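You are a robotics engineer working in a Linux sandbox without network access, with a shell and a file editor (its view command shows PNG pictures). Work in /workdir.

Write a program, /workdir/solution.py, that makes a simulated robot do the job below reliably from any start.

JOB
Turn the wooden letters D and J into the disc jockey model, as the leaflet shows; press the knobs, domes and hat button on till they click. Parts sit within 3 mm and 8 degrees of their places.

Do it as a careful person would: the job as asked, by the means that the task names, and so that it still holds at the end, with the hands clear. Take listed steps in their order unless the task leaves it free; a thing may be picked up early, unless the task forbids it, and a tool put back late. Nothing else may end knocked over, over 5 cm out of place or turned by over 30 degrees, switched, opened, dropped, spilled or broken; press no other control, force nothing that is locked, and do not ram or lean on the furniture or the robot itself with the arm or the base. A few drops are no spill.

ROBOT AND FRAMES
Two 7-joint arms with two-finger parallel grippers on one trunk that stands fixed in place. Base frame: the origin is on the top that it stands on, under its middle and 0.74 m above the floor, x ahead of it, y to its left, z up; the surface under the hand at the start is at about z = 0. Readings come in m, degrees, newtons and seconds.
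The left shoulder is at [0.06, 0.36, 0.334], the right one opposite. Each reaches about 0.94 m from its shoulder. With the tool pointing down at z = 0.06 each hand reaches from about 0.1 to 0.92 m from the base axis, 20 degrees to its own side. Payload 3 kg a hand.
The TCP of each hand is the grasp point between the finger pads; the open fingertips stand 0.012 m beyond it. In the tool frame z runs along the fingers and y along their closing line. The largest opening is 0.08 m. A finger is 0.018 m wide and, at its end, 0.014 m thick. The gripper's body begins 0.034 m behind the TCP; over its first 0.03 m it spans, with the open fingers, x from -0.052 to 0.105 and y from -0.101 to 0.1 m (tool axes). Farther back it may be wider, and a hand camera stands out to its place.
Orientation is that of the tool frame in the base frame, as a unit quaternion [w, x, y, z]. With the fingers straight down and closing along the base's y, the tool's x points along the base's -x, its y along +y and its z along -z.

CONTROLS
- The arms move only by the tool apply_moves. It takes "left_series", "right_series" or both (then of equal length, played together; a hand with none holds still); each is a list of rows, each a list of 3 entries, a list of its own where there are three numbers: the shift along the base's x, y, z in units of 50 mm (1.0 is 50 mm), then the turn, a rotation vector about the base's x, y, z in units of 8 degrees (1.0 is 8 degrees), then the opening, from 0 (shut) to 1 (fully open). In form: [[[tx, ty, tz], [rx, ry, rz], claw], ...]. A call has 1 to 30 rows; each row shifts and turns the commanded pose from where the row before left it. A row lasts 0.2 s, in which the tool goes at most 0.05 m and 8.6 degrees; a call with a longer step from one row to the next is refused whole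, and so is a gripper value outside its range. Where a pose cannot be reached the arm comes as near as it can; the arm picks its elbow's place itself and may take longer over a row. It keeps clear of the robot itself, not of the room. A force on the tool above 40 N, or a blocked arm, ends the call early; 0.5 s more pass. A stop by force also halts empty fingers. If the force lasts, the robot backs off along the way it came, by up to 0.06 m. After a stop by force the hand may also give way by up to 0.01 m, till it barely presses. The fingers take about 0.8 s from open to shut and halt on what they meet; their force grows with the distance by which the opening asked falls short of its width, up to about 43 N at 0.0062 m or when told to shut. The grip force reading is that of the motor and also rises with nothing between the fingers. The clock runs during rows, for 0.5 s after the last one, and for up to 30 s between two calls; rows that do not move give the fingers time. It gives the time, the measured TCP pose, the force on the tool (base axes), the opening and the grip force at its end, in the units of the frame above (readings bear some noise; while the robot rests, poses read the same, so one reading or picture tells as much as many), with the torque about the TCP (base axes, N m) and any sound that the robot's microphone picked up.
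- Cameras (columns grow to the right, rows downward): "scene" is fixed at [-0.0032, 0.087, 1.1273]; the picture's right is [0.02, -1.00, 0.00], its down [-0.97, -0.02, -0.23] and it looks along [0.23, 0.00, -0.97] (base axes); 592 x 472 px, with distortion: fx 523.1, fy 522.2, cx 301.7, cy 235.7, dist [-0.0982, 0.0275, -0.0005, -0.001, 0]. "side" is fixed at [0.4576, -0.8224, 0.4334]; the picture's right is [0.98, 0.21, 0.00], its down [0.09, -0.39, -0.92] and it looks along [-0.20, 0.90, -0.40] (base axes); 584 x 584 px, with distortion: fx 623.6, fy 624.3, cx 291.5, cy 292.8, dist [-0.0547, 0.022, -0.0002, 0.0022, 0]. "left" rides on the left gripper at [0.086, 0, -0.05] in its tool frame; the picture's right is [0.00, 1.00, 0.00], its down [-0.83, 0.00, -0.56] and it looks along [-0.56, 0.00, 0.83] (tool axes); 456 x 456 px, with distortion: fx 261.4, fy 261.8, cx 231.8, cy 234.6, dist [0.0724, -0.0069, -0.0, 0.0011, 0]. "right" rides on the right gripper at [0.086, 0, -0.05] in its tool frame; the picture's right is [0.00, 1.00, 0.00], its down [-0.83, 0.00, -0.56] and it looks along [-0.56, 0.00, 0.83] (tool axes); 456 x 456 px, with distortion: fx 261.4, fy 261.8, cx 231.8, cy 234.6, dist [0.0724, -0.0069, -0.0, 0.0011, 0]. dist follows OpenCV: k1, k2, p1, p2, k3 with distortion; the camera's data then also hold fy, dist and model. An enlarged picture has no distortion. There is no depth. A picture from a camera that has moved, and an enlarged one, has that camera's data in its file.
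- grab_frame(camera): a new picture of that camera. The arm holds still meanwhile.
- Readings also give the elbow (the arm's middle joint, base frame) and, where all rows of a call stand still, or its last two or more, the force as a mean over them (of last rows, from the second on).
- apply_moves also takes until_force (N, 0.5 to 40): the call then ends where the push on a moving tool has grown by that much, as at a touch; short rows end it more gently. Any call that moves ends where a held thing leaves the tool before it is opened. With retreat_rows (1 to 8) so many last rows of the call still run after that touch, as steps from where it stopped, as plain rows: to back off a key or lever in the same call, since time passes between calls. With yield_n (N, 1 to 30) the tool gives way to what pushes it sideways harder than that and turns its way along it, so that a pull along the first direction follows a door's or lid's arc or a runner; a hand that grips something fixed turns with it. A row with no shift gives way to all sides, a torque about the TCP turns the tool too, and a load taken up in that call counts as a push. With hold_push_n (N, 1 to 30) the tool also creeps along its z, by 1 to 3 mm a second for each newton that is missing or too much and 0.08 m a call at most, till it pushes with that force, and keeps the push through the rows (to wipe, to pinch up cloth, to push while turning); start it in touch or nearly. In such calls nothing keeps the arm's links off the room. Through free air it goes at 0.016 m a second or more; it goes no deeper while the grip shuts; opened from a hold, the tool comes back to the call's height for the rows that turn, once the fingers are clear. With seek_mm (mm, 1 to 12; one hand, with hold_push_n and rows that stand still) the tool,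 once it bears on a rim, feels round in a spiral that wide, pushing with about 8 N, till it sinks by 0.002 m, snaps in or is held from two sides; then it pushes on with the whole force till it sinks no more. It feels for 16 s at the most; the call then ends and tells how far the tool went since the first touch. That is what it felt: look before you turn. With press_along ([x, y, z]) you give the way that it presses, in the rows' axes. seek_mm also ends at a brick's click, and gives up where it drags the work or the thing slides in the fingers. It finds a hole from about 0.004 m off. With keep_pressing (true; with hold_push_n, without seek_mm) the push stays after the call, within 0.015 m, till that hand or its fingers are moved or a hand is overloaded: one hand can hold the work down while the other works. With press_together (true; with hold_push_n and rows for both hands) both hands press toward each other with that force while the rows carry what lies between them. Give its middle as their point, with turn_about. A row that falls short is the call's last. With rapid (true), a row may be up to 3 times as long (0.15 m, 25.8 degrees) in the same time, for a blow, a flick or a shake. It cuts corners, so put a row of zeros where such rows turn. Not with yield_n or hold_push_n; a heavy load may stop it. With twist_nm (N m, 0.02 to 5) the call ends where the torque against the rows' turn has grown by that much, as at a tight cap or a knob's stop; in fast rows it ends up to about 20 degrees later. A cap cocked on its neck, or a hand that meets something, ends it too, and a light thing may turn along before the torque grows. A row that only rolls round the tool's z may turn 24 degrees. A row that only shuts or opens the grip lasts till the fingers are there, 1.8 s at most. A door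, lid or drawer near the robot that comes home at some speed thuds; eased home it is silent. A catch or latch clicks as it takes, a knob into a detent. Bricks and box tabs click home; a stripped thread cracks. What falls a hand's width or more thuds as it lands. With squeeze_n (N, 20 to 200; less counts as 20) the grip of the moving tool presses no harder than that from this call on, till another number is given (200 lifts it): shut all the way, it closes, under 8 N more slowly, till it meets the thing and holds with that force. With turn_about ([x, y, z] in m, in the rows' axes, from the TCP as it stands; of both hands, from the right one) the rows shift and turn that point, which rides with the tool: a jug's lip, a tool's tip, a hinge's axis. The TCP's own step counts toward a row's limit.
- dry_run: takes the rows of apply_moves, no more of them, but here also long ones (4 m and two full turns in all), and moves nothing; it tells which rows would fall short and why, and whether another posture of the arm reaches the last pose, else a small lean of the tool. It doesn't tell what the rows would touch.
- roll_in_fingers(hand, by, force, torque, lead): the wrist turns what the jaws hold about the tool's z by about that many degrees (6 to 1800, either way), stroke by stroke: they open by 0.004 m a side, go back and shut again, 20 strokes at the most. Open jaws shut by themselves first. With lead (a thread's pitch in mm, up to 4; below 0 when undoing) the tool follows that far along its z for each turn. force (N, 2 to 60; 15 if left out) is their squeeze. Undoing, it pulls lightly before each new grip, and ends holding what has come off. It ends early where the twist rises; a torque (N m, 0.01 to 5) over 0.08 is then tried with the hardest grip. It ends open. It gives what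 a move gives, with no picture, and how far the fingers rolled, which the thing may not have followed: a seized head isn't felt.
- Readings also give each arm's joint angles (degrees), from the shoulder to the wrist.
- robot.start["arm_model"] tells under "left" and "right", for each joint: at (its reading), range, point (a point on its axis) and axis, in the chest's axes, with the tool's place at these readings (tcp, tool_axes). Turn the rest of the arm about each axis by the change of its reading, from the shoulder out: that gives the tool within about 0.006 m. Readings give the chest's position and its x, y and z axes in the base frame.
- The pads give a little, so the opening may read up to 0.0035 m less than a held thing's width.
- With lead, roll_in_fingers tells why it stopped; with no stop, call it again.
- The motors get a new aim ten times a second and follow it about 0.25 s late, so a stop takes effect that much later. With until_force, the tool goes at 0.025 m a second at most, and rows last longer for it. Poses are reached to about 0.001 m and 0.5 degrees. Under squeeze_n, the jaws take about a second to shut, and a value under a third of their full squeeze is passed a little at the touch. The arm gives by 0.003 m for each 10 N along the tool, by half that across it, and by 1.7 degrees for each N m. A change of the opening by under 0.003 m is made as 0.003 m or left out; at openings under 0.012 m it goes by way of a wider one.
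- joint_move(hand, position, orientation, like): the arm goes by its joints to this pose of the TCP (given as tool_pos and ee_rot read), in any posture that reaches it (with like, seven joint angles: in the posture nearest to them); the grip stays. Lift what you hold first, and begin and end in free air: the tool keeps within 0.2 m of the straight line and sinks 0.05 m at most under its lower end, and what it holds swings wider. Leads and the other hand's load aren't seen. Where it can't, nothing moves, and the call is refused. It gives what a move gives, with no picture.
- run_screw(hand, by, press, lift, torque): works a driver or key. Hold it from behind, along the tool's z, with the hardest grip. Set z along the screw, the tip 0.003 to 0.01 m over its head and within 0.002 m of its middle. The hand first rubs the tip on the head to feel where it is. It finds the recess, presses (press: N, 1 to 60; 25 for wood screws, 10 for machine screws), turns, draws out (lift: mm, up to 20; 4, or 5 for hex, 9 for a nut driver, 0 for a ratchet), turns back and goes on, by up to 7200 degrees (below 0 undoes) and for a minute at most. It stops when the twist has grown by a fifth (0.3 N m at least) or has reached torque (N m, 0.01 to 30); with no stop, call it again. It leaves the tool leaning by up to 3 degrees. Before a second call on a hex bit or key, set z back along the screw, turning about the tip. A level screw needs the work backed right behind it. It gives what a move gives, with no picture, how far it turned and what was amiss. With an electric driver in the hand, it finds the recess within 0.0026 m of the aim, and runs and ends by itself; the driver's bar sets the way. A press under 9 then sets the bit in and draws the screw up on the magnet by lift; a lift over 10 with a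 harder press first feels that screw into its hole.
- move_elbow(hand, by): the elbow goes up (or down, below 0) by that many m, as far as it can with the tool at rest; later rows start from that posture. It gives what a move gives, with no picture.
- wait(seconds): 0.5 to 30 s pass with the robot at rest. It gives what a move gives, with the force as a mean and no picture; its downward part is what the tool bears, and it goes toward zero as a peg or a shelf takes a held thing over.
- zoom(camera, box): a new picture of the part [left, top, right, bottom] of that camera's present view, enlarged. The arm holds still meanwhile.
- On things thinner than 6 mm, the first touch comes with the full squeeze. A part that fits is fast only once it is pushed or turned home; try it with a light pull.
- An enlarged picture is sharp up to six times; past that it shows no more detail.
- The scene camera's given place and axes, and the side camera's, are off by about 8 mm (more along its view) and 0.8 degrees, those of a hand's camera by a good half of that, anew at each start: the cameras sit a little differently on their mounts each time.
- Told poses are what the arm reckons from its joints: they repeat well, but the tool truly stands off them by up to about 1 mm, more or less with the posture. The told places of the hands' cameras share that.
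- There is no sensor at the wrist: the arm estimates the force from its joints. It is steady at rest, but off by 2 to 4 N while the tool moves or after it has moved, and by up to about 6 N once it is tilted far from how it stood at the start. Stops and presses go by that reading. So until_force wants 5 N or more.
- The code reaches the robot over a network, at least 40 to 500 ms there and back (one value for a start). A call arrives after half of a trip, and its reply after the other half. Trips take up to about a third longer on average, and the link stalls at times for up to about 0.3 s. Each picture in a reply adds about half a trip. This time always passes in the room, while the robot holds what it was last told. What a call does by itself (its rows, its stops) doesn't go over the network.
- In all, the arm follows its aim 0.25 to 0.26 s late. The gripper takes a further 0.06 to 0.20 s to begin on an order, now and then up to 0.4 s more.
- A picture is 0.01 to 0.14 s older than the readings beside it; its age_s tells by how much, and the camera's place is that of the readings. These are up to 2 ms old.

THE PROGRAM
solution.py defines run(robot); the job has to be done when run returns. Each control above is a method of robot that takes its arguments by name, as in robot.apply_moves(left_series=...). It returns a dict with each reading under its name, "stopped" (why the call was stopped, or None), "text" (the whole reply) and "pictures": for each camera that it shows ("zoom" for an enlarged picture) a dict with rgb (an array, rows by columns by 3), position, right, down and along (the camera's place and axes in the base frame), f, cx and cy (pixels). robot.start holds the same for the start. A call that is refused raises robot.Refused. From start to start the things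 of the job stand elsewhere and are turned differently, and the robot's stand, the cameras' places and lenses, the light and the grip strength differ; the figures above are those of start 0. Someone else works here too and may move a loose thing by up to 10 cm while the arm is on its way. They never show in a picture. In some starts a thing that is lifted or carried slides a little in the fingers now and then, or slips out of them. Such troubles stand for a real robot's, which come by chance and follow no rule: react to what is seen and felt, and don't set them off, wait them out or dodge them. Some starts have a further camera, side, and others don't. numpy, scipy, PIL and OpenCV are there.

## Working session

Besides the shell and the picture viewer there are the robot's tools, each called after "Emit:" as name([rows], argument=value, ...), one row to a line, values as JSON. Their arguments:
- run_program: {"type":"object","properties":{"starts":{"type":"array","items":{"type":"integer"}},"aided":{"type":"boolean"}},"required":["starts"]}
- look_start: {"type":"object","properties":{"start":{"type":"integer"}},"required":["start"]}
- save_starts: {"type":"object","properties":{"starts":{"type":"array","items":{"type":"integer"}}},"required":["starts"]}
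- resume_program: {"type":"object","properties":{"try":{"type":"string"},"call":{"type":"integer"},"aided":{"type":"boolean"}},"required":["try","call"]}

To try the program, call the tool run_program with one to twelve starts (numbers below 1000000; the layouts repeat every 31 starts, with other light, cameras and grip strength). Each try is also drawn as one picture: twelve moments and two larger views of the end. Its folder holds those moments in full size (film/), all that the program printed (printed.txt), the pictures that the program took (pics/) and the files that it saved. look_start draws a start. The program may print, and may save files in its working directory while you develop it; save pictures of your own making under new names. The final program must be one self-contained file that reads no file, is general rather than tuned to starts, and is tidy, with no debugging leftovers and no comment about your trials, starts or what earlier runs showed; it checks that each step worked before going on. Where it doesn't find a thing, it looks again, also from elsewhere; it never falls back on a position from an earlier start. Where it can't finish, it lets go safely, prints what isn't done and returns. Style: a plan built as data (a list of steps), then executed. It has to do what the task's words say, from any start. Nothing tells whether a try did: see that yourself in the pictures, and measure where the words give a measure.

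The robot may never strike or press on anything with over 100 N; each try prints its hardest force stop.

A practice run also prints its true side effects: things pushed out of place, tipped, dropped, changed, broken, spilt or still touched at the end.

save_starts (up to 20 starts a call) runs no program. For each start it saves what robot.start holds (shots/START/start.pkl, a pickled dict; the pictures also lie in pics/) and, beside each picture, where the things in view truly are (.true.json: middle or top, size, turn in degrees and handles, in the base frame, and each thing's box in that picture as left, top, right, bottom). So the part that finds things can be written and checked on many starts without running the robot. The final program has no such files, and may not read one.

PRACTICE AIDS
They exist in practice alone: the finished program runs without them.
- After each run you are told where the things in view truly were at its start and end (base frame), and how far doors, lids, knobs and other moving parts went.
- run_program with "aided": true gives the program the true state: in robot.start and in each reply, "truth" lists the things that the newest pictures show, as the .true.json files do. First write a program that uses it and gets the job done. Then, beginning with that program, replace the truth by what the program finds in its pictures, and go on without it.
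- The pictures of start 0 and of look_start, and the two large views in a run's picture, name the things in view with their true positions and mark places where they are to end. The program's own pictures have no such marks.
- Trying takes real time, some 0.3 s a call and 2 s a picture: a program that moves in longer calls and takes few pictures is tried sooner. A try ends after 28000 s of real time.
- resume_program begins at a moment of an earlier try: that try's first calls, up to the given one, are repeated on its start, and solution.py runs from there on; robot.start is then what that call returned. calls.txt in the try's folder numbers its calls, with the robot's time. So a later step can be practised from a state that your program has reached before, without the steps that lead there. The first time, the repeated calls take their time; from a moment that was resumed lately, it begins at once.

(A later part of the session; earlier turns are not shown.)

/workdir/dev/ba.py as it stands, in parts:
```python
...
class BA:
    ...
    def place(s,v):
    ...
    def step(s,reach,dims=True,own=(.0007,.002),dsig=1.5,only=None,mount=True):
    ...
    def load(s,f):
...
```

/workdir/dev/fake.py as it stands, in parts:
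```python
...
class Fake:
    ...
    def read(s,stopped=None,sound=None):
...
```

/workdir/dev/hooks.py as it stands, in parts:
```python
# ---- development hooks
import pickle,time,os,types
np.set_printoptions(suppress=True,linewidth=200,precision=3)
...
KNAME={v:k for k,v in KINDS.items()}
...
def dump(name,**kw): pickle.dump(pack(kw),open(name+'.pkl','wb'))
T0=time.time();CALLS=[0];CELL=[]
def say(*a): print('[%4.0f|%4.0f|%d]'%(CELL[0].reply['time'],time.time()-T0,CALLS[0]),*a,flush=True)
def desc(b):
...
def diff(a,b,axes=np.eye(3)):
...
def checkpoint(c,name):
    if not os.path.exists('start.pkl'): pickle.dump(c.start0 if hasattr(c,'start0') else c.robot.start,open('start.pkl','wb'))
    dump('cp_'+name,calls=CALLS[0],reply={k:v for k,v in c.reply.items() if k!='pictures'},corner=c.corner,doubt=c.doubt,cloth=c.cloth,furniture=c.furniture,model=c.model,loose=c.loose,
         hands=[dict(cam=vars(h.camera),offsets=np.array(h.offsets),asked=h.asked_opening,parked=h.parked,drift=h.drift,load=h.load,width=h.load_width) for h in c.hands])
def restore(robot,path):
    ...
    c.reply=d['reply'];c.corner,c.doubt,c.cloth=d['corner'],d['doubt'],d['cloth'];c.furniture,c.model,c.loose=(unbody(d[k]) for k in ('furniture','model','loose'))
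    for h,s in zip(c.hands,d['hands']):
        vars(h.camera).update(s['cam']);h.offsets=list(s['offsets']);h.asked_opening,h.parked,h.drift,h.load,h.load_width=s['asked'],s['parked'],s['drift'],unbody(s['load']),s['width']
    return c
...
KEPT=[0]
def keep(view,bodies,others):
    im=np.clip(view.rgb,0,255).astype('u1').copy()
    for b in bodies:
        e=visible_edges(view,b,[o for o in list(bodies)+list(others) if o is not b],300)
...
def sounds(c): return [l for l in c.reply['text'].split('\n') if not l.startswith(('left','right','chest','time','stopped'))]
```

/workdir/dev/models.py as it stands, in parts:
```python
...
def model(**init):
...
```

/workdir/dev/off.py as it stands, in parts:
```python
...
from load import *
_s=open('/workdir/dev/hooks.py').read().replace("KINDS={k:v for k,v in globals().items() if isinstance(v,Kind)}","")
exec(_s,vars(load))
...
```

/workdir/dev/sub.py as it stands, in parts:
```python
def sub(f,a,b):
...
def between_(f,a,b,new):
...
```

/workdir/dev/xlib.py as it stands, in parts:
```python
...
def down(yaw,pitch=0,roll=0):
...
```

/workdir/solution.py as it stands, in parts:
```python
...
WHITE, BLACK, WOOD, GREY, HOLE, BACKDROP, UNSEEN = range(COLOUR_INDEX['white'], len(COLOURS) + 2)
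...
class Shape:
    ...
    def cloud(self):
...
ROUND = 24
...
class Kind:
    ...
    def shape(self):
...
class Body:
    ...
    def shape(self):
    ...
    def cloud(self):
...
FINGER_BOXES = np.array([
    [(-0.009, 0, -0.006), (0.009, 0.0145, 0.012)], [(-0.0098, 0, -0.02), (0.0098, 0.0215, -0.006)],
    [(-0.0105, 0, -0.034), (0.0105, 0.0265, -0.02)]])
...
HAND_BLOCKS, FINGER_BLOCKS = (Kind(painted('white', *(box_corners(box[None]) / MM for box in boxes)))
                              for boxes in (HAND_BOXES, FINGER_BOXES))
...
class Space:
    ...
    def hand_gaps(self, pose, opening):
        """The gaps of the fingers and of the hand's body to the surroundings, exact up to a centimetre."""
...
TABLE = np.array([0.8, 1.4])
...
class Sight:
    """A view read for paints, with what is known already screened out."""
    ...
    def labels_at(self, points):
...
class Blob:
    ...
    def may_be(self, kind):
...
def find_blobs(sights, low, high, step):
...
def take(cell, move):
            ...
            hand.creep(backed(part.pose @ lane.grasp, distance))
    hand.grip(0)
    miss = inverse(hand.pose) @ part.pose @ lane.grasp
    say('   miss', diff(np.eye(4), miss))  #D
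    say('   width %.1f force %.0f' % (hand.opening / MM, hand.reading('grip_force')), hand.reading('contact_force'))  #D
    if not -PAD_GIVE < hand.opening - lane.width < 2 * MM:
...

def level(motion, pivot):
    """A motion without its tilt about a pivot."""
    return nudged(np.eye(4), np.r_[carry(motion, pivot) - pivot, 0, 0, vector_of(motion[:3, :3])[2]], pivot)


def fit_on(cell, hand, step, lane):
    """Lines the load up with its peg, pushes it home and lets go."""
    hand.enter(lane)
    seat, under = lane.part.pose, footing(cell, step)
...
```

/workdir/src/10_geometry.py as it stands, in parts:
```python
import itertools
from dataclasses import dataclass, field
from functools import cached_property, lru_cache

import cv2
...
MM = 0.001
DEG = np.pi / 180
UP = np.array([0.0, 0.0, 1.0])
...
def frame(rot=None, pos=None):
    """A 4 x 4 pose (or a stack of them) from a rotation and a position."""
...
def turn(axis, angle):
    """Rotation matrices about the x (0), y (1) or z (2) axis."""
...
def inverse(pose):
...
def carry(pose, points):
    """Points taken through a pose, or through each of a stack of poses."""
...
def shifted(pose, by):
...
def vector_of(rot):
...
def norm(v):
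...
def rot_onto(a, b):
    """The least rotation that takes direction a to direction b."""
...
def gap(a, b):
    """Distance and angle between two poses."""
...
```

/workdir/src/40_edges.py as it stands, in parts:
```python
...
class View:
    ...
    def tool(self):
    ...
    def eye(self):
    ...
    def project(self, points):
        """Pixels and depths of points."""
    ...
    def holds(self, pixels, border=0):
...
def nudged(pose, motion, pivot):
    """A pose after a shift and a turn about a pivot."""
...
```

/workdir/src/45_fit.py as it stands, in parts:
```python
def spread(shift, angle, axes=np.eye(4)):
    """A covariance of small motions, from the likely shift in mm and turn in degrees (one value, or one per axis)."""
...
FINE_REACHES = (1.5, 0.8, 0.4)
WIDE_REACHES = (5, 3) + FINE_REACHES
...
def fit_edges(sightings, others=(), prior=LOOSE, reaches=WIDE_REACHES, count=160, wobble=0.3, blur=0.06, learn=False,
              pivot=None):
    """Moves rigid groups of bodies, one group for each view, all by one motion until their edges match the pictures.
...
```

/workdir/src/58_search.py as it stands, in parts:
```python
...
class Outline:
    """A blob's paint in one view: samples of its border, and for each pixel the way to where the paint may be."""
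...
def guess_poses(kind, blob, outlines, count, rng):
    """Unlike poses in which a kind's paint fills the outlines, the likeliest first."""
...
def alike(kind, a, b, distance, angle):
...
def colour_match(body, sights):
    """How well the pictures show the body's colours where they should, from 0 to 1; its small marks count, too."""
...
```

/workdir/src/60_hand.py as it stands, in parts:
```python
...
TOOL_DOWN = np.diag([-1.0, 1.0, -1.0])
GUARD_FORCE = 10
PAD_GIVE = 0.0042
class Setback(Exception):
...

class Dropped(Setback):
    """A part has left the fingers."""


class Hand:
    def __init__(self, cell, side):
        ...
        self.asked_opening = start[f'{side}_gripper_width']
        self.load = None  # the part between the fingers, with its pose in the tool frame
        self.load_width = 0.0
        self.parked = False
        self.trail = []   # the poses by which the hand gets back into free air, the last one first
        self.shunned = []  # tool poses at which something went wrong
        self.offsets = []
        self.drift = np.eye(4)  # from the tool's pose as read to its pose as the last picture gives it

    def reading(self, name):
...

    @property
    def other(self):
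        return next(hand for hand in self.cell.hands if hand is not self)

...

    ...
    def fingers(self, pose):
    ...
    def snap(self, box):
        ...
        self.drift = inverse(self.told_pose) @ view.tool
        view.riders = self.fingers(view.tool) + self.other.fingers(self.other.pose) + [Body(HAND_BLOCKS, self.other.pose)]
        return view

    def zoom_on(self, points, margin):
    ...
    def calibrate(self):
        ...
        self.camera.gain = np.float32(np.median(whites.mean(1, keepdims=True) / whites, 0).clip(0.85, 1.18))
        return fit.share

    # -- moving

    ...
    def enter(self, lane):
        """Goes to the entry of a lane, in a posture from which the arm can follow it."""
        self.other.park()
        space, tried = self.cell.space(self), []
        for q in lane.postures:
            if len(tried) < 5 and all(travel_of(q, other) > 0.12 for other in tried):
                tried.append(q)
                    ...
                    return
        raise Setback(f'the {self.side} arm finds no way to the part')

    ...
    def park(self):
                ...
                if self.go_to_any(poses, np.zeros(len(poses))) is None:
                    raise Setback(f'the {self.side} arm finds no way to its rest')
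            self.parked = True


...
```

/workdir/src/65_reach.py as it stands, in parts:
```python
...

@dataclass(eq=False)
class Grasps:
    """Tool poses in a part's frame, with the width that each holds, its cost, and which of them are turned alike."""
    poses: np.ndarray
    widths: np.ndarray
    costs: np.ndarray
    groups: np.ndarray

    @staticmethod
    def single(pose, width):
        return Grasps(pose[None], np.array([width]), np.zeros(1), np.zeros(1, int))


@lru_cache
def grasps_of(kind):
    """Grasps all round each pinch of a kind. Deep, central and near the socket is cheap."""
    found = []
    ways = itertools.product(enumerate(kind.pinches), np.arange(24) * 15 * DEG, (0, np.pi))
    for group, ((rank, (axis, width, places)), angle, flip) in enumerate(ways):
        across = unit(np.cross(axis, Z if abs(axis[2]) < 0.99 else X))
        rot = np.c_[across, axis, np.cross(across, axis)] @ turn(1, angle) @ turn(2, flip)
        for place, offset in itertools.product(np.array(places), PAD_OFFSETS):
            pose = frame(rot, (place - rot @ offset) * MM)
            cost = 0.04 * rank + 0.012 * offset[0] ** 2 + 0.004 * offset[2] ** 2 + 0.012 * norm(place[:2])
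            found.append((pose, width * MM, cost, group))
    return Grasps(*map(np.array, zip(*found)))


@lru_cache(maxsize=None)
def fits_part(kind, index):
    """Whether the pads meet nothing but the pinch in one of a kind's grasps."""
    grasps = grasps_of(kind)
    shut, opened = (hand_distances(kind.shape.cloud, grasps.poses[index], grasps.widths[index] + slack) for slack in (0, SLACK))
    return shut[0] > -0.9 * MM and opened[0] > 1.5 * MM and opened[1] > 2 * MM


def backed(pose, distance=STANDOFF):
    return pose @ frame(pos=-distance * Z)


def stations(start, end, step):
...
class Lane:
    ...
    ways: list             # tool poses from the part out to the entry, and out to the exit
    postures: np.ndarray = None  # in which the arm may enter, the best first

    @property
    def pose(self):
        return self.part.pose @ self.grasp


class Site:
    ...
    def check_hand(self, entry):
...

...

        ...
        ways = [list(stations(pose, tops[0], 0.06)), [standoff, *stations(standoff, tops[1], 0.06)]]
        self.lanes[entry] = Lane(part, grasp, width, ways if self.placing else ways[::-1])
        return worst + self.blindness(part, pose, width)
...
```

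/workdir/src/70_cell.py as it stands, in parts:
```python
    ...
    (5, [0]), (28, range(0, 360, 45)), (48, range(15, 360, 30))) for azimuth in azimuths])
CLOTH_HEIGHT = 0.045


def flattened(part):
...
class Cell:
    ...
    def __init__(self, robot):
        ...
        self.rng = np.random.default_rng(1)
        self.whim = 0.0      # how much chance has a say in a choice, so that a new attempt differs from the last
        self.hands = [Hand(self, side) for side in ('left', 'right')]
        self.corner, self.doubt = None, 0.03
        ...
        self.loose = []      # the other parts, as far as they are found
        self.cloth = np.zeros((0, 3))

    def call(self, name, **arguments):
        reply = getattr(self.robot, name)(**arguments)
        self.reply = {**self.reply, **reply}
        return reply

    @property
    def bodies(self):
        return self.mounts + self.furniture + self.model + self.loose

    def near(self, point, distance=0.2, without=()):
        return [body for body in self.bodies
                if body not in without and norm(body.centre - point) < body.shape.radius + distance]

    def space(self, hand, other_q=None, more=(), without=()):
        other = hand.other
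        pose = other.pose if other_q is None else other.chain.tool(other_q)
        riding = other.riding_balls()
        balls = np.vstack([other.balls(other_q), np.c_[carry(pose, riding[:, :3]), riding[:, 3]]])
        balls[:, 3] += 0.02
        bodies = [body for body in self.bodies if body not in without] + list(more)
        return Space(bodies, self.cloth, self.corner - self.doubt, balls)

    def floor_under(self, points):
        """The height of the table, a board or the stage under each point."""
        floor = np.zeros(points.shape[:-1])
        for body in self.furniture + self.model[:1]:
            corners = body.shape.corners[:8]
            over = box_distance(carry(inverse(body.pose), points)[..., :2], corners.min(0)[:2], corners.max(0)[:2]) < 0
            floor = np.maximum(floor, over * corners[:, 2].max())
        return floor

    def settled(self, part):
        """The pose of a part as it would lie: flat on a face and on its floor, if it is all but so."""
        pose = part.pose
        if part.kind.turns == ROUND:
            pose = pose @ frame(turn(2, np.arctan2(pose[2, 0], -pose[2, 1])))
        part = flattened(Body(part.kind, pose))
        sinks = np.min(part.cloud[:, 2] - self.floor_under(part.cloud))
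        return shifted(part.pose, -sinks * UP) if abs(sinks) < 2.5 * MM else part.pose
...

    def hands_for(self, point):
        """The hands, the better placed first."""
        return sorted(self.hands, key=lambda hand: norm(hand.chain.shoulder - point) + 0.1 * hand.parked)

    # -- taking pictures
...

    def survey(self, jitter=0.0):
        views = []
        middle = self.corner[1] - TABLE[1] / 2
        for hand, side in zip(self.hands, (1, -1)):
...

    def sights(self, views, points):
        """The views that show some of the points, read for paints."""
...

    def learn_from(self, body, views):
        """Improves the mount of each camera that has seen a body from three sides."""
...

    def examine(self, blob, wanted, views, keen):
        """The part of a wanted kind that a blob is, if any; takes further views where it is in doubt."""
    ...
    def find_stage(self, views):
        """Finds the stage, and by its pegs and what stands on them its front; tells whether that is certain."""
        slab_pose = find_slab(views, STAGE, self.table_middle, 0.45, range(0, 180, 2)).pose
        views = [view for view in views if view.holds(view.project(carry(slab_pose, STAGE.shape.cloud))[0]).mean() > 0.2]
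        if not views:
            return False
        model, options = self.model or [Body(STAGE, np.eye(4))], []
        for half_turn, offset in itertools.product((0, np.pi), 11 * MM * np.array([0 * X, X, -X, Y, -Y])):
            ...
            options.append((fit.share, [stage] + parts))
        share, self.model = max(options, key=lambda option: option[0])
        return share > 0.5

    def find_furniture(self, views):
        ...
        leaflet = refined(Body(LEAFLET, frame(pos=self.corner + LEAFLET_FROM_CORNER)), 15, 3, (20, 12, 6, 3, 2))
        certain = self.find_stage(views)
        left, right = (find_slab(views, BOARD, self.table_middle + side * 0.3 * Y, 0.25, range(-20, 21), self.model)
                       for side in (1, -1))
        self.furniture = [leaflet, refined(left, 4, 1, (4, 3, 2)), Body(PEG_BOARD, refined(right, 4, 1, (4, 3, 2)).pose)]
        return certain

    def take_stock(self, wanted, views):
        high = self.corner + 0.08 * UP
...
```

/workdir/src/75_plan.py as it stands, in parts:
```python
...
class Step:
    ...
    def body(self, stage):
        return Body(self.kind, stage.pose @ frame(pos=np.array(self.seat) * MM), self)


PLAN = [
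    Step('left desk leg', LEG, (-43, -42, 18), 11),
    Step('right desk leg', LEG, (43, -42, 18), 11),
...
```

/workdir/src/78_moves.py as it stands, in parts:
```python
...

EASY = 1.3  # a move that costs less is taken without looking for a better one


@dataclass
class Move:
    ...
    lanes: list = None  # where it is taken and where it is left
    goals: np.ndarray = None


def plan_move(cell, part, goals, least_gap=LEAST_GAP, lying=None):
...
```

```bash
cd /workdir; cat > src/80_work.py <<'EOF'


# ----------------------------------------------------------------------------
# Taking a part, and leaving it
# ----------------------------------------------------------------------------

TOUCH_FORCE, GENTLE_FORCE, FIRM_FORCE, CLICK_FORCE = 5, 9, 18, 31
STIFFNESS = 3200  # of the arm, in N/m
HOME = 0.0025     # a push that ends within this of its goal has got there


class Watch:
    """Follows a group of bodies through the pictures of one approach."""

    def __init__(self, cell, name, bodies, prior, pivot):
        self.cell, self.name, self.bodies, self.prior, self.pivot = cell, name, bodies, prior, pivot
        self.views, self.motion = [], np.eye(4)

    def add(self, view):
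        self.views.append(view)
        bodies = [body.moved(self.motion) for body in self.bodies]
        fit = fit_edges([(view, bodies) for view in self.views], self.cell.near(self.pivot, without=self.bodies), self.prior,
                        WIDE_REACHES if len(self.views) < 3 else WIDE_REACHES[1:], 300, pivot=carry(self.motion, self.pivot))
        self.motion = fit.motion @ self.motion
        say('   watch', diff(frame(pos=self.pivot), self.motion @ frame(pos=self.pivot)), 'share %.2f last %.2f of %.0f' % (fit.share, fit.last_share, fit.support[-1, 1]), 'sd', (np.sqrt(np.diag(fit.covariance))[:3] / MM).round(2))  #D
        keep(view, [body.moved(self.motion) for body in self.bodies], self.cell.near(self.pivot, without=self.bodies))  #D
        if fit.refutes(self.cell.least_share):
            raise Setback(f'the {self.name} is not where it was')


def without_spin(part, motion):
    """The part after a motion, but not spun about its axis if it is round."""
    moved = part.moved(motion)
    if part.kind.turns == ROUND:
        moved.pose[:3, :3] = rot_onto(part.pose[:3, 2], moved.pose[:3, 2]) @ part.pose[:3, :3]
    return moved


def see_load(hand, around=np.zeros((0, 3))):
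    """Takes a picture of the load and of some points, and finds how it sits in the fingers: as gripped, or slid."""
    view = hand.zoom_on(np.vstack([hand.load.moved(hand.pose).cloud, around]), 0.02 if len(around) else 0.012)
    view.riders.pop()
    gripped, pivot = hand.gripped.moved(view.tool), view.tool[:3, 3]

    def fitted(part, shift, angle, reaches):
        fit = fit_edges([(view, [part])], (), spread(shift, angle, view.tool), reaches, 300, 0.05, pivot=pivot)
        return fit, without_spin(part, fit.motion)

    def slid(part):
        return fitted(part, (5, 0.4, 5), (5, 15, 5), (9, 6) + WIDE_REACHES)

    firm, loose = fitted(gripped, (0.6, 0.3, 0.6), (1, 2.5, 1), (2.5,) + FINE_REACHES), slid(gripped)
    fit, part = loose if loose[0].share > firm[0].share + 0.1 else firm
    if fit.refutes(0.75):
        motions = hand.cell.rng.normal(0, [5 * MM, 0, 5 * MM, 10 * DEG, 40 * DEG, 10 * DEG], (24, 6))
        starts = view.tool @ nudged(np.eye(4), motions, np.zeros(3)) @ hand.gripped.pose
        best = max((slid(Body(part.kind, pose)) for pose in starts), key=lambda option: option[0].evidence)
        fit, part = best if best[0].evidence > max(1.25 * fit.evidence, 15) else (fit, part)
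    view.riders.append(part)
    hand.load = part.moved(inverse(view.tool))
    say('   load', diff(hand.gripped.pose, hand.load.pose), 'firm %.2f slid %.2f got %.2f of %.0f' % (firm[0].share, loose[0].share, fit.share, fit.support[0, 1]))  #D
    keep(view, [part], [])  #D
    if not alike(part.kind, hand.load.pose, hand.gripped.pose, 2 * MM, 4 * DEG):
        hand.gripped = hand.load
    hand.load_in_doubt = fit.refutes(hand.cell.least_share)
    return view


def take(cell, move):
    """Picks up a part and lifts it into free air. If that fails, the part is left to be found anew."""
    hand, lane = move.hand, move.lanes[0]
    say('take', desc(move.part), hand.side, 'cost %.2f' % move.cost, 'w %.0f' % (lane.width / MM), 'lean %.0f/%.0f' % tuple(np.arccos(-l.pose[2, 2]) / DEG for l in move.lanes))  #D
    hand.grip(lane.width + SLACK)
    hand.enter(lane)
    cell.loose.remove(move.part)
    part = lane.part
    watch = Watch(cell, 'part', [part], spread((4, 4, 1.5), (2, 2, 6)), part.centre)
    for distance in (STANDOFF, 0, None):
        watch.add(hand.zoom_on(part.cloud, 0.012))
        part = flattened(without_spin(lane.part, watch.motion))
        if distance is not None:
            if not lane.allows(part.pose @ lane.grasp):
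                cell.loose.append(part)
                raise NoWay('the part lies otherwise than planned for')
            hand.creep(backed(part.pose @ lane.grasp, distance))
    miss = inverse(hand.pose) @ part.pose @ lane.grasp
    hand.grip(0)
    miss = inverse(hand.pose) @ part.pose @ lane.grasp
    say('   miss', diff(np.eye(4), miss), 'width %.1f force %.0f' % (hand.opening / MM, hand.reading('grip_force')), hand.reading('contact_force'))  #D
    if not -PAD_GIVE < hand.opening - lane.width < 2 * MM:
        hand.grip(lane.width + SLACK)
        raise Setback('the fingers did not close on the part')
    kept = frame(turn(1, vector_of(miss[:3, :3])[1]), miss[:3, 3] * [1, 0, 1])
    hand.load = hand.gripped = Body(part.kind, kept @ inverse(lane.grasp))
    hand.load_width, hand.misfits = lane.width, 0
    hand.trail = [shifted(hand.pose, lane.ways[1][-1][:3, 3] - lane.pose[:3, 3])]
    hand.glide(shifted(hand.pose, 6 * MM * UP), 0.02)
    hand.back_out()
    see_load(hand)


def let_go(hand, lane):
    """Opens the fingers and draws them back; gives the part as it was left."""
    part, hand.load = hand.load.moved(hand.pose), None
    hand.grip(lane.width + SLACK)
    offset = hand.pose[:3, 3] - lane.pose[:3, 3]
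    hand.trail = [frame(hand.pose[:3, :3], lane.ways[1][-1][:3, 3] + offset)]
    hand.glide(backed(hand.pose), 0.03)
    return part


def push(hand, goal, force):
    """Pushes down to a pose until a force has built up, and eases off; gives how far short of the pose it ended."""
    aim = shifted(goal, -(force / STIFFNESS + MM) * UP)
    stopped = hand.glide(aim, 0.012, until_force=force)
    reached = hand.pose
    say('   push %d' % force, bool(stopped), diff(goal, reached), hand.reading('contact_force'), sounds(hand.cell))  #D
    if not stopped:
        hand.play(hand.rows(reached[:3, 3] - aim[:3, 3], np.zeros(3), 2))
    return reached[2, 3] - goal[2, 3]


def footing(cell, step):
    """The stage and the parts on which a step's part stands, directly or not."""
    names = set(step.after)
    for earlier in PLAN[::-1]:
        if earlier.name in names:
            names.update(earlier.after)
    return [body for body in cell.model if body.step is None or body.step.name in names]


def line_up(cell, hand, step, lane):
    """Brings the load to just over its peg, picture by picture; gives the tool's pose with the part home."""
    hand.enter(lane)
    seat, depth = lane.part.pose, step.depth * MM
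    watch = Watch(cell, 'model', footing(cell, step), spread((3, 3, 1.5), (0.3, 0.3, 1.5)), seat[:3, 3])
    for height in (18 * MM, 5 * MM, 1 * MM):
        watch.add(see_load(hand, carry(seat, np.outer([0, depth], Z))))
        seat = level(watch.motion, watch.pivot) @ lane.part.pose
        goal = seat @ inverse(hand.load.pose)
        if hand.load_in_doubt:
            raise NoWay('it is not clear how the part sits in the fingers')
        if not lane.allows(goal):
            break
        if hand.pose[2, 3] > goal[2, 3] + depth + height:
            hand.creep(shifted(goal, (depth + height) * UP))
    cell.move_model(watch.motion, watch.pivot)
    if not lane.allows(goal):
        raise NoWay('the part or the model has shifted')
    return goal


def fit_on(cell, hand, step, lane):
    """Pushes the load home on its peg, no harder than it takes, lets go and looks at it."""
    goal, snaps = line_up(cell, hand, step, lane), cell.snaps
    hand.trail.append(hand.pose)
    hand.misfits += 1
    short = push(hand, goal, GENTLE_FORCE)
    if short > HOME or (step.clicks and cell.snaps == snaps):
        short = push(hand, shifted(hand.pose, (goal[2, 3] - hand.pose[2, 3]) * UP), FIRM_FORCE)
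    on_peg = step.depth * MM - HOME if step.clicks else HOME
    if short > on_peg:
        hand.play(hand.rows(np.zeros(3), np.zeros(3), 3), hold_push_n=12, press_along=[0, 0, -1], seek_mm=3)
        short = hand.pose[2, 3] - goal[2, 3]
        say('   seek', diff(goal, hand.pose), sounds(cell))  #D
    if short > on_peg:
        raise Setback('the part does not go home')
    let_go(hand, lane)
    cell.model.append(step.body(cell.model[0]))
    cell.clicked[step] = cell.snaps > snaps
    view = hand.zoom_on(cell.model[-1].cloud, 0.02)
    hand.back_out()
    if not cell.verify(cell.model[-1], [view]):
        raise Setback('the part does not sit as it should')


def press_home(cell, step):
    """Presses on a part with the shut fingertips until it clicks."""
    part, snaps = cell.placed(step), cell.snaps
    hand, lane = plan_press(cell, part)
    hand.grip(0)
    hand.enter(lane)
    watch = Watch(cell, 'model', footing(cell, step), spread((3, 3, 1.5), (0.3, 0.3, 1.5)), part.centre)
    watch.add(hand.zoom_on(part.cloud, 0.04))
    above = level(watch.motion, watch.pivot) @ lane.pose
    hand.creep(backed(above))
    hand.creep(above)
    hand.trail.append(hand.pose)
    for force in (CLICK_FORCE, CLICK_FORCE + 6):
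        if cell.snaps == snaps:
            short = push(hand, shifted(above, -PRESS_HOVER * UP), force)
    cell.clicked[step] = cell.snaps > snaps or abs(short) < HOME
    hand.back_out()
    if not cell.clicked[step]:
        raise Setback('the part does not click')


def set_down(cell, hand, lane):
    """Lowers the load onto a free spot until it touches, lets go and looks at it."""
    hand.enter(lane)
    see_load(hand)
    goal = lane.part.pose @ inverse(hand.load.pose)
    goal = goal if lane.allows(goal) and not hand.load_in_doubt else lane.pose
    hand.trail.append(hand.pose)
    if not hand.glide(shifted(goal, 0.012 * UP), 0.025, until_force=GUARD_FORCE):
        push(hand, goal, TOUCH_FORCE)
    part = let_go(hand, lane)
    watch = Watch(cell, 'part', [part], spread((3, 3, 1.5), 5), part.centre)
    watch.add(hand.zoom_on(part.cloud, 0.012))
    cell.loose.append(part.moved(watch.motion))
    hand.back_out()
EOF
cat > src/90_run.py <<'EOF'


# ----------------------------------------------------------------------------
# Carrying out the plan
# ----------------------------------------------------------------------------

ATTEMPTS = (10, 18)  # for each step, in the first pass over the plan and by the end of the second


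def prepare(cell):
    """Finds the table, how the hands' cameras sit, the stage and the parts."""
    if not cell.hands[-1].calibrated:
        cell.first_look()
        for hand in cell.hands:
            hand.calibrate()
    views = cell.survey()
    if not cell.find_furniture(views):
        cell.model = []
        raise NoWay('the stage was not found')
    cell.identify(views, cell.table_middle, TABLE[1] / 2)
    if cell.missing():
        cell.review_table()


def clear_up(cell):
    """Brings the hands into free air, and looks again wherever something has gone wrong."""
    for hand in cell.hands:
        hand.back_out()
    if not cell.model:
        prepare(cell)
    while cell.doubts:
        cell.review(cell.doubts.pop())


def deliver(cell, hand, step):
    """Fits a hand's load in its place if that can be done as it is held; else puts it down."""
    lane = None
    if step and hand.load.kind is step.kind and hand.misfits < 2 and not hand.load_in_doubt:
        lane = lane_to(hand, step.goals(cell.model[0]))
    if lane:
        fit_on(cell, hand, step, lane)
    else:
        set_down(cell, hand, lane_aside(hand))


def advance(cell, step):
    """Does the next thing that a step calls for."""
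    holding = [hand for hand in cell.hands if hand.load]
    if holding:
        deliver(cell, holding[0], step)
    elif cell.placed(step):
        press_home(cell, step)
    elif not any(part.kind is step.kind for part in cell.loose):
        cell.review_table()
    else:
        move = choose_move(cell, step)
        take(cell, move)
        lane = not move.direct and not move.hand.load_in_doubt and lane_to(move.hand, move.goals)
        if lane:
            set_down(cell, move.hand, lane)
        else:
            deliver(cell, move.hand, step)


def attempt(cell, name, action, *arguments):
    """Tries an action; notes what went wrong, if anything, so that the next attempt goes another way."""
    try:
        clear_up(cell)
        action(cell, *arguments)
        return True
    except Exception as trouble:
        say('TROUBLE', name, repr(trouble), '' if isinstance(trouble, Setback) else traceback.format_exc())  #D
        print(f'{name}: {trouble}')
        cell.note_setback(look_again=not isinstance(trouble, NoWay))
        return False


def work_on(cell, step):
    """Advances a step, unless a new look has shown that it is done or that an earlier one isn't."""
    if step is cell.next_step():
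        advance(cell, step)


def assemble(cell):
    """Works through the plan, always on the first step that is open; looks the model over at the end."""
    for cell.patience in ATTEMPTS:
        for _ in range(3):
            while step := cell.next_step():
                say('==', step.name, cell.attempts[step])  #D
                attempt(cell, step.name, work_on, step)
                cell.attempts[step] += 1
                if cell.done(step):
                    cell.forget_setbacks()
                    checkpoint(cell, 's%d' % PLAN.index(step))  #D
            if attempt(cell, 'inspection', Cell.inspect) and not cell.next_step():
                break
        if all(map(cell.done, PLAN)):
            return


def finish(cell):
    """Puts down what is still held, and takes the hands out of the way."""
    for hand in cell.hands:
        if hand.load:
            deliver(cell, hand, None)
    for hand in cell.hands:
        hand.park()


def run(robot):
    cell = resumed(robot) or Cell(robot)  #D
    cell = Cell(robot)  #F
    if any(attempt(cell, 'finding the things', clear_up) for _ in range(4)):
        checkpoint(cell, 'stock')  #D
        assemble(cell)
        any(attempt(cell, 'finishing', finish) for _ in range(4))
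    undone = [step.name for step in PLAN if not cell.done(step)]
    print('Not done: ' + ', '.join(undone) if undone else 'The disc jockey model is complete.')
    say('END', undone)  #D
EOF
cat > /tmp/ed.py <<'EOF'
from sub import *
f='src/80_work.py'
sub(f,"""    miss = inverse(hand.pose) @ part.pose @ lane.grasp
    hand.grip(0)
""","""    hand.grip(0)
""")
f='src/10_geometry.py'
sub(f,"import itertools\nfrom dataclasses import dataclass, field\n","import itertools\nfrom collections import Counter\nfrom dataclasses import dataclass\n")
f='src/40_edges.py'
s=open(f).read().rstrip('\n')+'''


def level(motion, pivot):
    """A motion without its tilt about a pivot."""
    return nudged(np.eye(4), np.r_[carry(motion, pivot) - pivot, 0, 0, vector_of(motion[:3, :3])[2]], pivot)

''';open(f,'w').write(s)
f='src/45_fit.py'
sub(f,'''    @property
    def evidence(self):
        found, sought = self.support.sum(0)''','''    def refutes(self, least_share):
        """Whether the last view should show enough of the bodies to tell, and doesn't."""
        return self.support[-1, 1] > 30 and self.last_share < least_share

    @property
    def evidence(self):
        found, sought = self.support.sum(0)''')
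f='src/58_search.py'
between_(f,"@dataclass\nclass Finding:",None,'''@dataclass
class Finding:
    body: Body
    fit: Fit
    colour: float

    @property
    def evidence(self):
        return self.fit.evidence * self.colour

    @property
    def plausible(self):
        return self.fit.share > 0.55 and self.colour > 0.5

    @property
    def convincing(self):
        return self.fit.share > 0.75 and self.colour > 0.6


def weigh(body, sights, known, prior=spread(4, 12)):
    """The body fitted to the sights, with how well they bear it out."""
    fit = fit_edges([(sight.view, [body]) for sight in sights], known, prior, (4, 2.5, 1.5, 0.8), 100, 0.6)
    return Finding(body.moved(fit.motion), fit, colour_match(body.moved(fit.motion), sights))


def look_alikes(body):
    """The body turned over and round about the middle of its paint."""
    points, _, colours = body.shape.skin
    paint = points[colours == body.kind.colour]
    turns = np.array([(0, 0, 0, 180, 0, 0), (0, 0, 0, 0, 180, 0)] + [(0, 0, 0, 0, 0, yaw) for yaw in (180, 90, -90)]) * DEG
    poses = body.pose @ nudged(np.eye(4), turns[:1 if body.kind.turns == ROUND else 5], (paint.min(0) + paint.max(0)) / 2)
    return [Body(body.kind, pose) for pose in poses]


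def best_first(findings):
    return sorted(findings, key=lambda finding: -finding.evidence)


def search(kinds, blob, sights, known, rng):
    """The ways in which any of the kinds may lie in a blob, the best first."""
    outlines = [outline for outline in (Outline(sight, blob) for sight in sights) if outline.border is not None]
    if len(outlines) < 2:
        return []
    findings = best_first(weigh(Body(kind, pose), sights, known)
                          for kind in kinds for pose in guess_poses(kind, blob, outlines, 24, rng))
    for _ in range(3):
        if findings[0].fit.share < 0.8:
            motions = nudged(np.eye(4), rng.normal(0, [1.5 * MM] * 3 + [12 * DEG] * 3, (12, 6)), blob.centre)
            findings = best_first(findings + [weigh(finding.body.moved(motion), sights, known)
                                              for finding, motion in zip(findings[:4] * 3, motions)])
    return best_first(findings + [weigh(body, sights, known) for body in look_alikes(findings[0].body)])


def rivalry(findings):
    """The evidence for the best other reading, as a share of that for the first."""
    best = findings[0]
    rivals = [other.evidence for other in findings if other.body.kind is not best.body.kind
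              or not alike(best.body.kind, other.body.pose, best.body.pose, 5 * MM, 25 * DEG)]
    return max(rivals, default=0) / max(best.evidence, 1e-6)
''')
f='src/60_hand.py'
sub(f,'''class Dropped(Setback):
    """A part has left the fingers."""
''','''class NoWay(Setback):
    """A setback that casts no doubt on where things are."""
''')
sub(f,'''        self.load = None  # the part between the fingers, with its pose in the tool frame
        self.load_width = 0.0
        self.parked = False
        self.trail = []   # the poses by which the hand gets back into free air, the last one first
        self.shunned = []  # tool poses at which something went wrong
''','''        self.load = None     # the part between the fingers as last seen, with its pose in the tool frame
        self.gripped = None  # the same as it was gripped, or as it came to rest after a slide
        self.load_width, self.load_in_doubt = 0.0, False
        self.misfits = 0     # how often the load was pushed at its peg
        self.parked = self.calibrated = False
        self.lane = None     # the lane that was entered last
        self.trail = []      # the poses by which the hand gets back into free air, the last one first
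        self.shunned = []    # tool poses at which something went wrong
''')
sub(f,'''[Body(HAND_BLOCKS, self.other.pose)]
        return view''','''[Body(HAND_BLOCKS, self.other.pose)]
        view.riders += [hand.load.moved(hand.pose) for hand in (self.other, self) if hand.load]
        return view''')
sub(f,"        return fit.share\n\n    # -- moving","        self.calibrated = True\n\n    # -- moving")
sub(f,'''        self.parked = False
        reply = self.cell.call(name, **arguments)
        if self.load and self.opening < self.load_width - PAD_GIVE:
            self.load = None
            raise Dropped(f'a part has slipped out of the {self.side} hand')''','''        self.parked, self.cell.active = False, self
        reply = self.cell.call(name, **arguments)
        if self.load and self.opening < self.load_width - PAD_GIVE:
            self.load = None
            raise Setback(f'a part has slipped out of the {self.side} hand')''')
sub(f,'''        self.other.park()
        space, tried = self.cell.space(self), []
        for q in lane.postures:''','''        self.other.park()
        self.lane, self.cell.active = lane, self
        space, tried = self.cell.space(self), []
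        for q in lane.postures:''')
sub(f,"raise Setback(f'the {self.side} arm finds no way to the part')","raise NoWay(f'the {self.side} arm finds no way there')")
sub(f,"raise Setback(f'the {self.side} arm finds no way to its rest')","raise NoWay(f'the {self.side} arm finds no way to its rest')")
f='src/65_reach.py'
sub(f,'''    postures: np.ndarray = None  # in which the arm may enter, the best first

    @property
    def pose(self):
        return self.part.pose @ self.grasp
''','''    space: Space           # what stands close by
    postures: np.ndarray = None  # in which the arm may enter, the best first

    @property
    def pose(self):
        return self.part.pose @ self.grasp

    def allows(self, pose):
        """Whether the lane still serves for a pose a little off the one that it was made for."""
        distance, angle = gap(pose, self.pose)
        planned, actual = (self.space.hand_gaps(p, self.width + SLACK) for p in (self.pose, pose))
        return distance < 8 * MM and angle < 8 * DEG and np.all(actual > np.minimum(planned - 2 * MM, 0))
''')
sub(f,"Lane(part, grasp, width, ways if self.placing else ways[::-1])","Lane(part, grasp, width, ways if self.placing else ways[::-1], self.close)")
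f='src/75_plan.py'
sub(f,'''np.array(self.seat) * MM), self)
''','''np.array(self.seat) * MM), self)

    def goals(self, stage):
        return self.body(stage).pose @ self.kind.symmetries
''')
f='src/70_cell.py'
sub(f,'''        self.whim = 0.0      # how much chance has a say in a choice, so that a new attempt differs from the last
''','')
sub(f,'''        self.cloth = np.zeros((0, 3))

    def call(self, name, **arguments):
        reply = getattr(self.robot, name)(**arguments)
        self.reply = {**self.reply, **reply}
        return reply
''','''        self.cloth = np.zeros((0, 3))
        self.active = self.hands[0]  # the hand that moved last
        self.snaps = 0       # how many clicks were heard
        self.clicked = {}    # for each step, whether its part has clicked
        self.attempts, self.patience = Counter(), 0
        self.setbacks = 0    # since a step was last completed
        self.doubts = []     # places that need a new look

    def call(self, name, **arguments):
        reply = getattr(self.robot, name)(**arguments)
        self.reply = {**self.reply, **reply}
        self.snaps += any(line.startswith('heard') and ('snap' in line or 'click' in line)
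                          for line in reply['text'].splitlines())
        return reply

    # -- keeping track of the work

    def placed(self, step):
        return next((body for body in self.model if body.step is step), None)

    def done(self, step):
        return bool(self.placed(step)) and (not step.clicks or self.clicked.get(step, False))

    def next_step(self):
        names = {body.step.name for body in self.model[1:]}
        return next((step for step in PLAN if not self.done(step) and names.issuperset(step.after)
                     and self.attempts[step] < self.patience), None)

    def missing(self):
        """The kinds of the parts that are not known to be on the model, on the table or in a hand."""
        known = self.model[1:] + self.loose + [hand.load for hand in self.hands if hand.load]
        return list((Counter(step.kind for step in PLAN) - Counter(body.kind for body in known)).elements())

    def note_setback(self, look_again):
        self.setbacks += 1
        if self.active.lane:
            self.active.shunned.append(self.active.lane.pose)
        if look_again and self.model:
            self.doubts.append(self.active.pose[:3, 3] * [1, 1, 0])

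    def forget_setbacks(self):
        self.setbacks = 0
        for hand in self.hands:
            hand.lane, hand.shunned = None, []

    @property
    def whim(self):
        """How much chance has a say in a choice, so that a new attempt differs from the last."""
        return min(0.1 * self.setbacks, 0.5)

    @property
    def least_share(self):
        """How much of a thing's outline a picture has to show; less once it was looked for again and again."""
        return max(0.66 - 0.05 * self.setbacks, 0.4)

    # -- the lie of things
''')
sub(f,'''    def hands_for(self, point):
        """The hands, the better placed first."""
        return sorted(self.hands, key=lambda hand: norm(hand.chain.shoulder - point) + 0.1 * hand.parked)
''','''    def move_model(self, motion, pivot):
        """Moves the stage, with what stands on it, along the table."""
        motion = level(motion, pivot)
        motion[2, 3] = 0
        for body in self.model:
            body.move(motion)

    def hands_for(self, point):
        """The hands, the better placed first."""
        return sorted(self.hands, key=lambda hand: norm(hand.chain.shoulder - point) + 0.1 * hand.parked + bool(hand.load))
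''')
sub(f,"    def survey(self, jitter=0.0):\n        views = []\n","    def survey(self):\n        views, jitter = [], 0.04 * bool(self.model or self.setbacks)\n")
between_(f,"    def sights(self, views, points):","    def learn_from",'''    def sights(self, views, points, without=()):
        """The views that show some of the points, read for paints."""
        views = [view for view in views if view.holds(view.project(points)[0]).mean() > 0.25]
        sights = [Sight(view, self.near(points.mean(0), 0.3, without), self.corner) for view in views]
        return [sight for sight in sights if np.mean(sight.labels_at(points) != UNSEEN) > 0.25]

''')
between_(f,"    def examine(self","    @property\n    def table_middle",'''    def examine(self, blob, views, keen):
        """The missing part that a blob is, if any; takes further views where it is in doubt."""
        sights = []
        for looks, most_rivalry in ((0, 0.8), (2, 0.9), (2, 0.93), (2, 1)):
            views += self.look(blob.points, [sight.view for sight in sights], looks)
            sights = self.sights(views, blob.points)
            blobs = find_blobs(sights, np.maximum(blob.points.min(0) - 0.008, [-9, -9, 0]), blob.points.max(0) + 0.008,
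                               0.0025)
            blob = next((new for new in blobs if new.colour == blob.colour), None)
            kinds = [kind for kind in dict.fromkeys(self.missing()) if blob and blob.may_be(kind)]
            if not kinds:
                return None
            findings = search(kinds, blob, sights, self.near(blob.centre), self.rng)
            if findings: say('   examine', desc(findings[0].body), 'views %d share %.2f colour %.2f rival %.2f' % (len(sights), findings[0].fit.share, findings[0].colour, rivalry(findings)))  #D
            if findings and findings[0].convincing and len(sights) > 2 and rivalry(findings) <= most_rivalry:
                break
            if not (findings and findings[0].fit.share > 0.55 or keen and most_rivalry < 0.93):
                return None
        if findings[0].plausible:
            self.learn_from(findings[0].body, [sight.view for sight in sights])
            return findings[0].body

    def identify(self, views, middle, reach):
        """Adds the missing parts that lie within reach of a place to the loose ones."""
        views, top = list(views), max(0.08, max(body.cloud[:, 2].max() for body in self.model) + 0.04)
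        low = np.maximum(middle - reach, [0, self.corner[1] - TABLE[1], 0])
        high = np.r_[np.minimum(middle + reach, self.corner)[:2], top]
        blobs = find_blobs([Sight(view, self.bodies, self.corner) for view in views], low, high, 0.004)
        cloths = [blob.points for blob in blobs if blob.volume > 0.0008 and blob.colour < WHITE]
        if cloths and not len(self.cloth):
            self.cloth = cloths[0][cloths[0][:, 2] < CLOTH_HEIGHT]
        supports = cKDTree(np.vstack([body.cloud for body in self.model]))
        blobs = [blob for blob in blobs if blob.points[:, 2].min() < 0.05 or supports.query(blob.points)[0].min() < 0.015]
        blobs.sort(key=lambda blob: (blob.points[:, 2].min() > 0.02, blob.colour))
        for keen, blob in itertools.product((False, True), blobs):
            while any(map(blob.may_be, self.missing())) and (body := self.examine(blob, views, keen)):
                goals = [step.body(self.model[0]) for step in PLAN if step.kind is body.kind and not self.placed(step)]
                goals = [goal for goal in goals if alike(body.kind, body.pose, goal.pose, *IN_PLACE)]
                self.model += goals
                self.loose += [] if goals else [body]

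''')
between_(f,"    def take_stock",None,'''    # -- looking again

    def verify(self, part, views):
        """Whether a part of the model sits in its place; takes further views where in doubt, and strikes it off if not."""
        views, others = list(views), self.near(part.centre, without=[part])
        for looks in (0, 2, 2):
            views += self.look(part.cloud, views, looks, without=[part])
            sights = self.sights(views, part.cloud, [part])
            if not sights:
                continue
            turned = look_alikes(part)[2:3] if part.kind.turns == 1 else []
            findings = [weigh(body, sights, others, spread((1.2, 1.2, 3), 4)) for body in [part] + turned]
            best = findings[0]
            say('   verify', part.step.name, diff(part.pose, best.body.pose), 'views %d share %.2f of %.0f colour %.2f rival %.2f' % (len(sights), best.fit.share, best.fit.support[:, 1].sum(), best.colour, rivalry(findings)))  #D
            keep(sights[-1].view, [best.body], others)  #D
            if (best.convincing and best.fit.evidence > 15 and rivalry(findings) < 0.9
                    and alike(part.kind, best.body.pose, part.pose, *IN_PLACE)):
                return True
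        if not sights or (best.plausible and rivalry(findings) < 1.1
                          and alike(part.kind, best.body.pose, part.pose, *np.multiply(IN_PLACE, 1.3))):
            return True
        self.model.remove(part)
        return False

    def model_fit(self, views):
        return fit_edges([(view, self.model) for view in views], self.loose, spread((5, 5, 1), (0.1, 0.1, 2)),
                         (8, 5, 3, 1.5, 0.8), 120, 0.6, 0.2)

    def check_model(self, views):
        """Follows the stage if it was moved, and checks the parts on it from the top down."""
        views = [view for view in views if view.holds(view.project(self.model[0].cloud)[0]).mean() > 0.1]
        fit = self.model_fit(views) if views else None
        if fit is None or fit.support[:, 1].sum() < 300:
            return
        say('   model', diff(self.model[0].pose, fit.motion @ self.model[0].pose), 'share %.2f of %.0f' % (fit.share, fit.support[:, 1].sum()))  #D
        if fit.share > 0.5:
            self.move_model(fit.motion, self.model[0].centre)
        else:
            views = self.look_over(self.model[0].centre, 0.25)
            self.find_stage(views)
        for part in self.model[:0:-1]:
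            if not any(part.step.name in other.step.after for other in self.model[1:]):
                self.verify(part, views)

    def check_loose(self, views):
        """Forgets the loose parts that the views don't show where they were."""
        for part in list(self.loose):
            sights = self.sights(views, part.cloud, [part])
            if len(sights) > 1:
                finding = weigh(part, sights, self.near(part.centre, without=[part]))
                if not (finding.plausible and alike(part.kind, finding.body.pose, part.pose, 4 * MM, 10 * DEG)):
                    say('   forget', desc(part), 'share %.2f colour %.2f' % (finding.fit.share, finding.colour), diff(part.pose, finding.body.pose))  #D
                    self.loose.remove(part)

    def look_over(self, place, reach):
        """Pictures from three sides of all that lies within reach of a place."""
        ring = place * [1, 1, 0] + turn(2, np.arange(12) * 30 * DEG) @ (reach * X) + 0.02 * UP
        return self.look(ring, [], 3, distances=(0.32, 0.38))

    def review(self, place):
        """Looks again at what lies round a place, and further afield if a part has gone."""
        say('review', place.round(3))  #D
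        views = self.look_over(place, 0.16)
        if self.model[0].shape.depth(carry(inverse(self.model[0].pose), place[None]))[0] < 0.06:
            self.check_model(views)
        self.check_loose(views)
        self.identify(views, place, 0.2)
        if self.missing():
            self.review_table()

    def review_table(self):
        say('review table', [KNAME[k] for k in self.missing()])  #D
        views = self.survey()
        self.check_model(views)
        self.check_loose(views)
        self.identify(views, self.table_middle, TABLE[1] / 2)

    def inspect(self):
        """Looks the whole model over, and for any part that has left it."""
        points, count = np.vstack([body.cloud for body in self.model]), len(self.model)
        self.check_model(self.look(points, [], 3, without=self.model, distances=(0.32, 0.38)))
        if len(self.model) < count:
            self.review(self.model[0].centre * [1, 1, 0])
''')
sub(f,"CLOTH_HEIGHT = 0.045\n","CLOTH_HEIGHT = 0.045\nIN_PLACE = (2.8 * MM, 7.5 * DEG)\n")
sub(f,'''        share, self.model = max(options, key=lambda option: option[0])
        return share > 0.5
''','''        share, model = max(options, key=lambda option: option[0])
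        say('   stage', desc(model[0]), 'share %.2f' % share)  #D
        if share > 0.5:
            self.model = model
''')
sub(f,'''        """Finds the stage, and by its pegs and what stands on them its front; tells whether that is certain."""''','''        """Finds the stage, and by its pegs and what stands on them its front."""''')
sub(f,"        if not views:\n            return False\n","        if not views:\n            return\n")
sub(f,"        certain = self.find_stage(views)\n","        self.find_stage(views)\n")
sub(f,"        return certain\n","")
f='src/90_run.py'
sub(f,'''    if not cell.find_furniture(views):
        cell.model = []
''','''    cell.find_furniture(views)
    if not cell.model:
''')
f='src/78_moves.py'
sub(f,'''    goals: np.ndarray = None
''','''    goals: np.ndarray = None
    direct: bool = False  # whether it takes the part to its place on the model
''')
sub(f,"EASY = 1.3  # a move that costs less is taken without looking for a better one\n","EASY = 1.3  # a move that costs less is taken without looking for a better one\nPRESS_HOVER = 0.007\n")
s=open(f).read().rstrip('\n')+'''


def cheapest(moves):
    return min(moves, key=lambda move: move.cost, default=Move(np.inf))


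def choose_move(cell, step):
    """The move that brings a step on."""
    parts, goals = [part for part in cell.loose if part.kind is step.kind], step.goals(cell.model[0])
    for least_gap in (LEAST_GAP, -1.5 * MM):
        move = cheapest(plan_move(cell, part, goals, least_gap) for part in parts)
        move.direct = bool(move.lanes)
        if not move.lanes:
            move = cheapest(plan_detour(cell, part, goals, least_gap) for part in parts)
        if move.lanes:
            return move
    cell.attempts[step] += 10  #D
    raise Setback('there is no way to take the part')


def lane_to(hand, goals):
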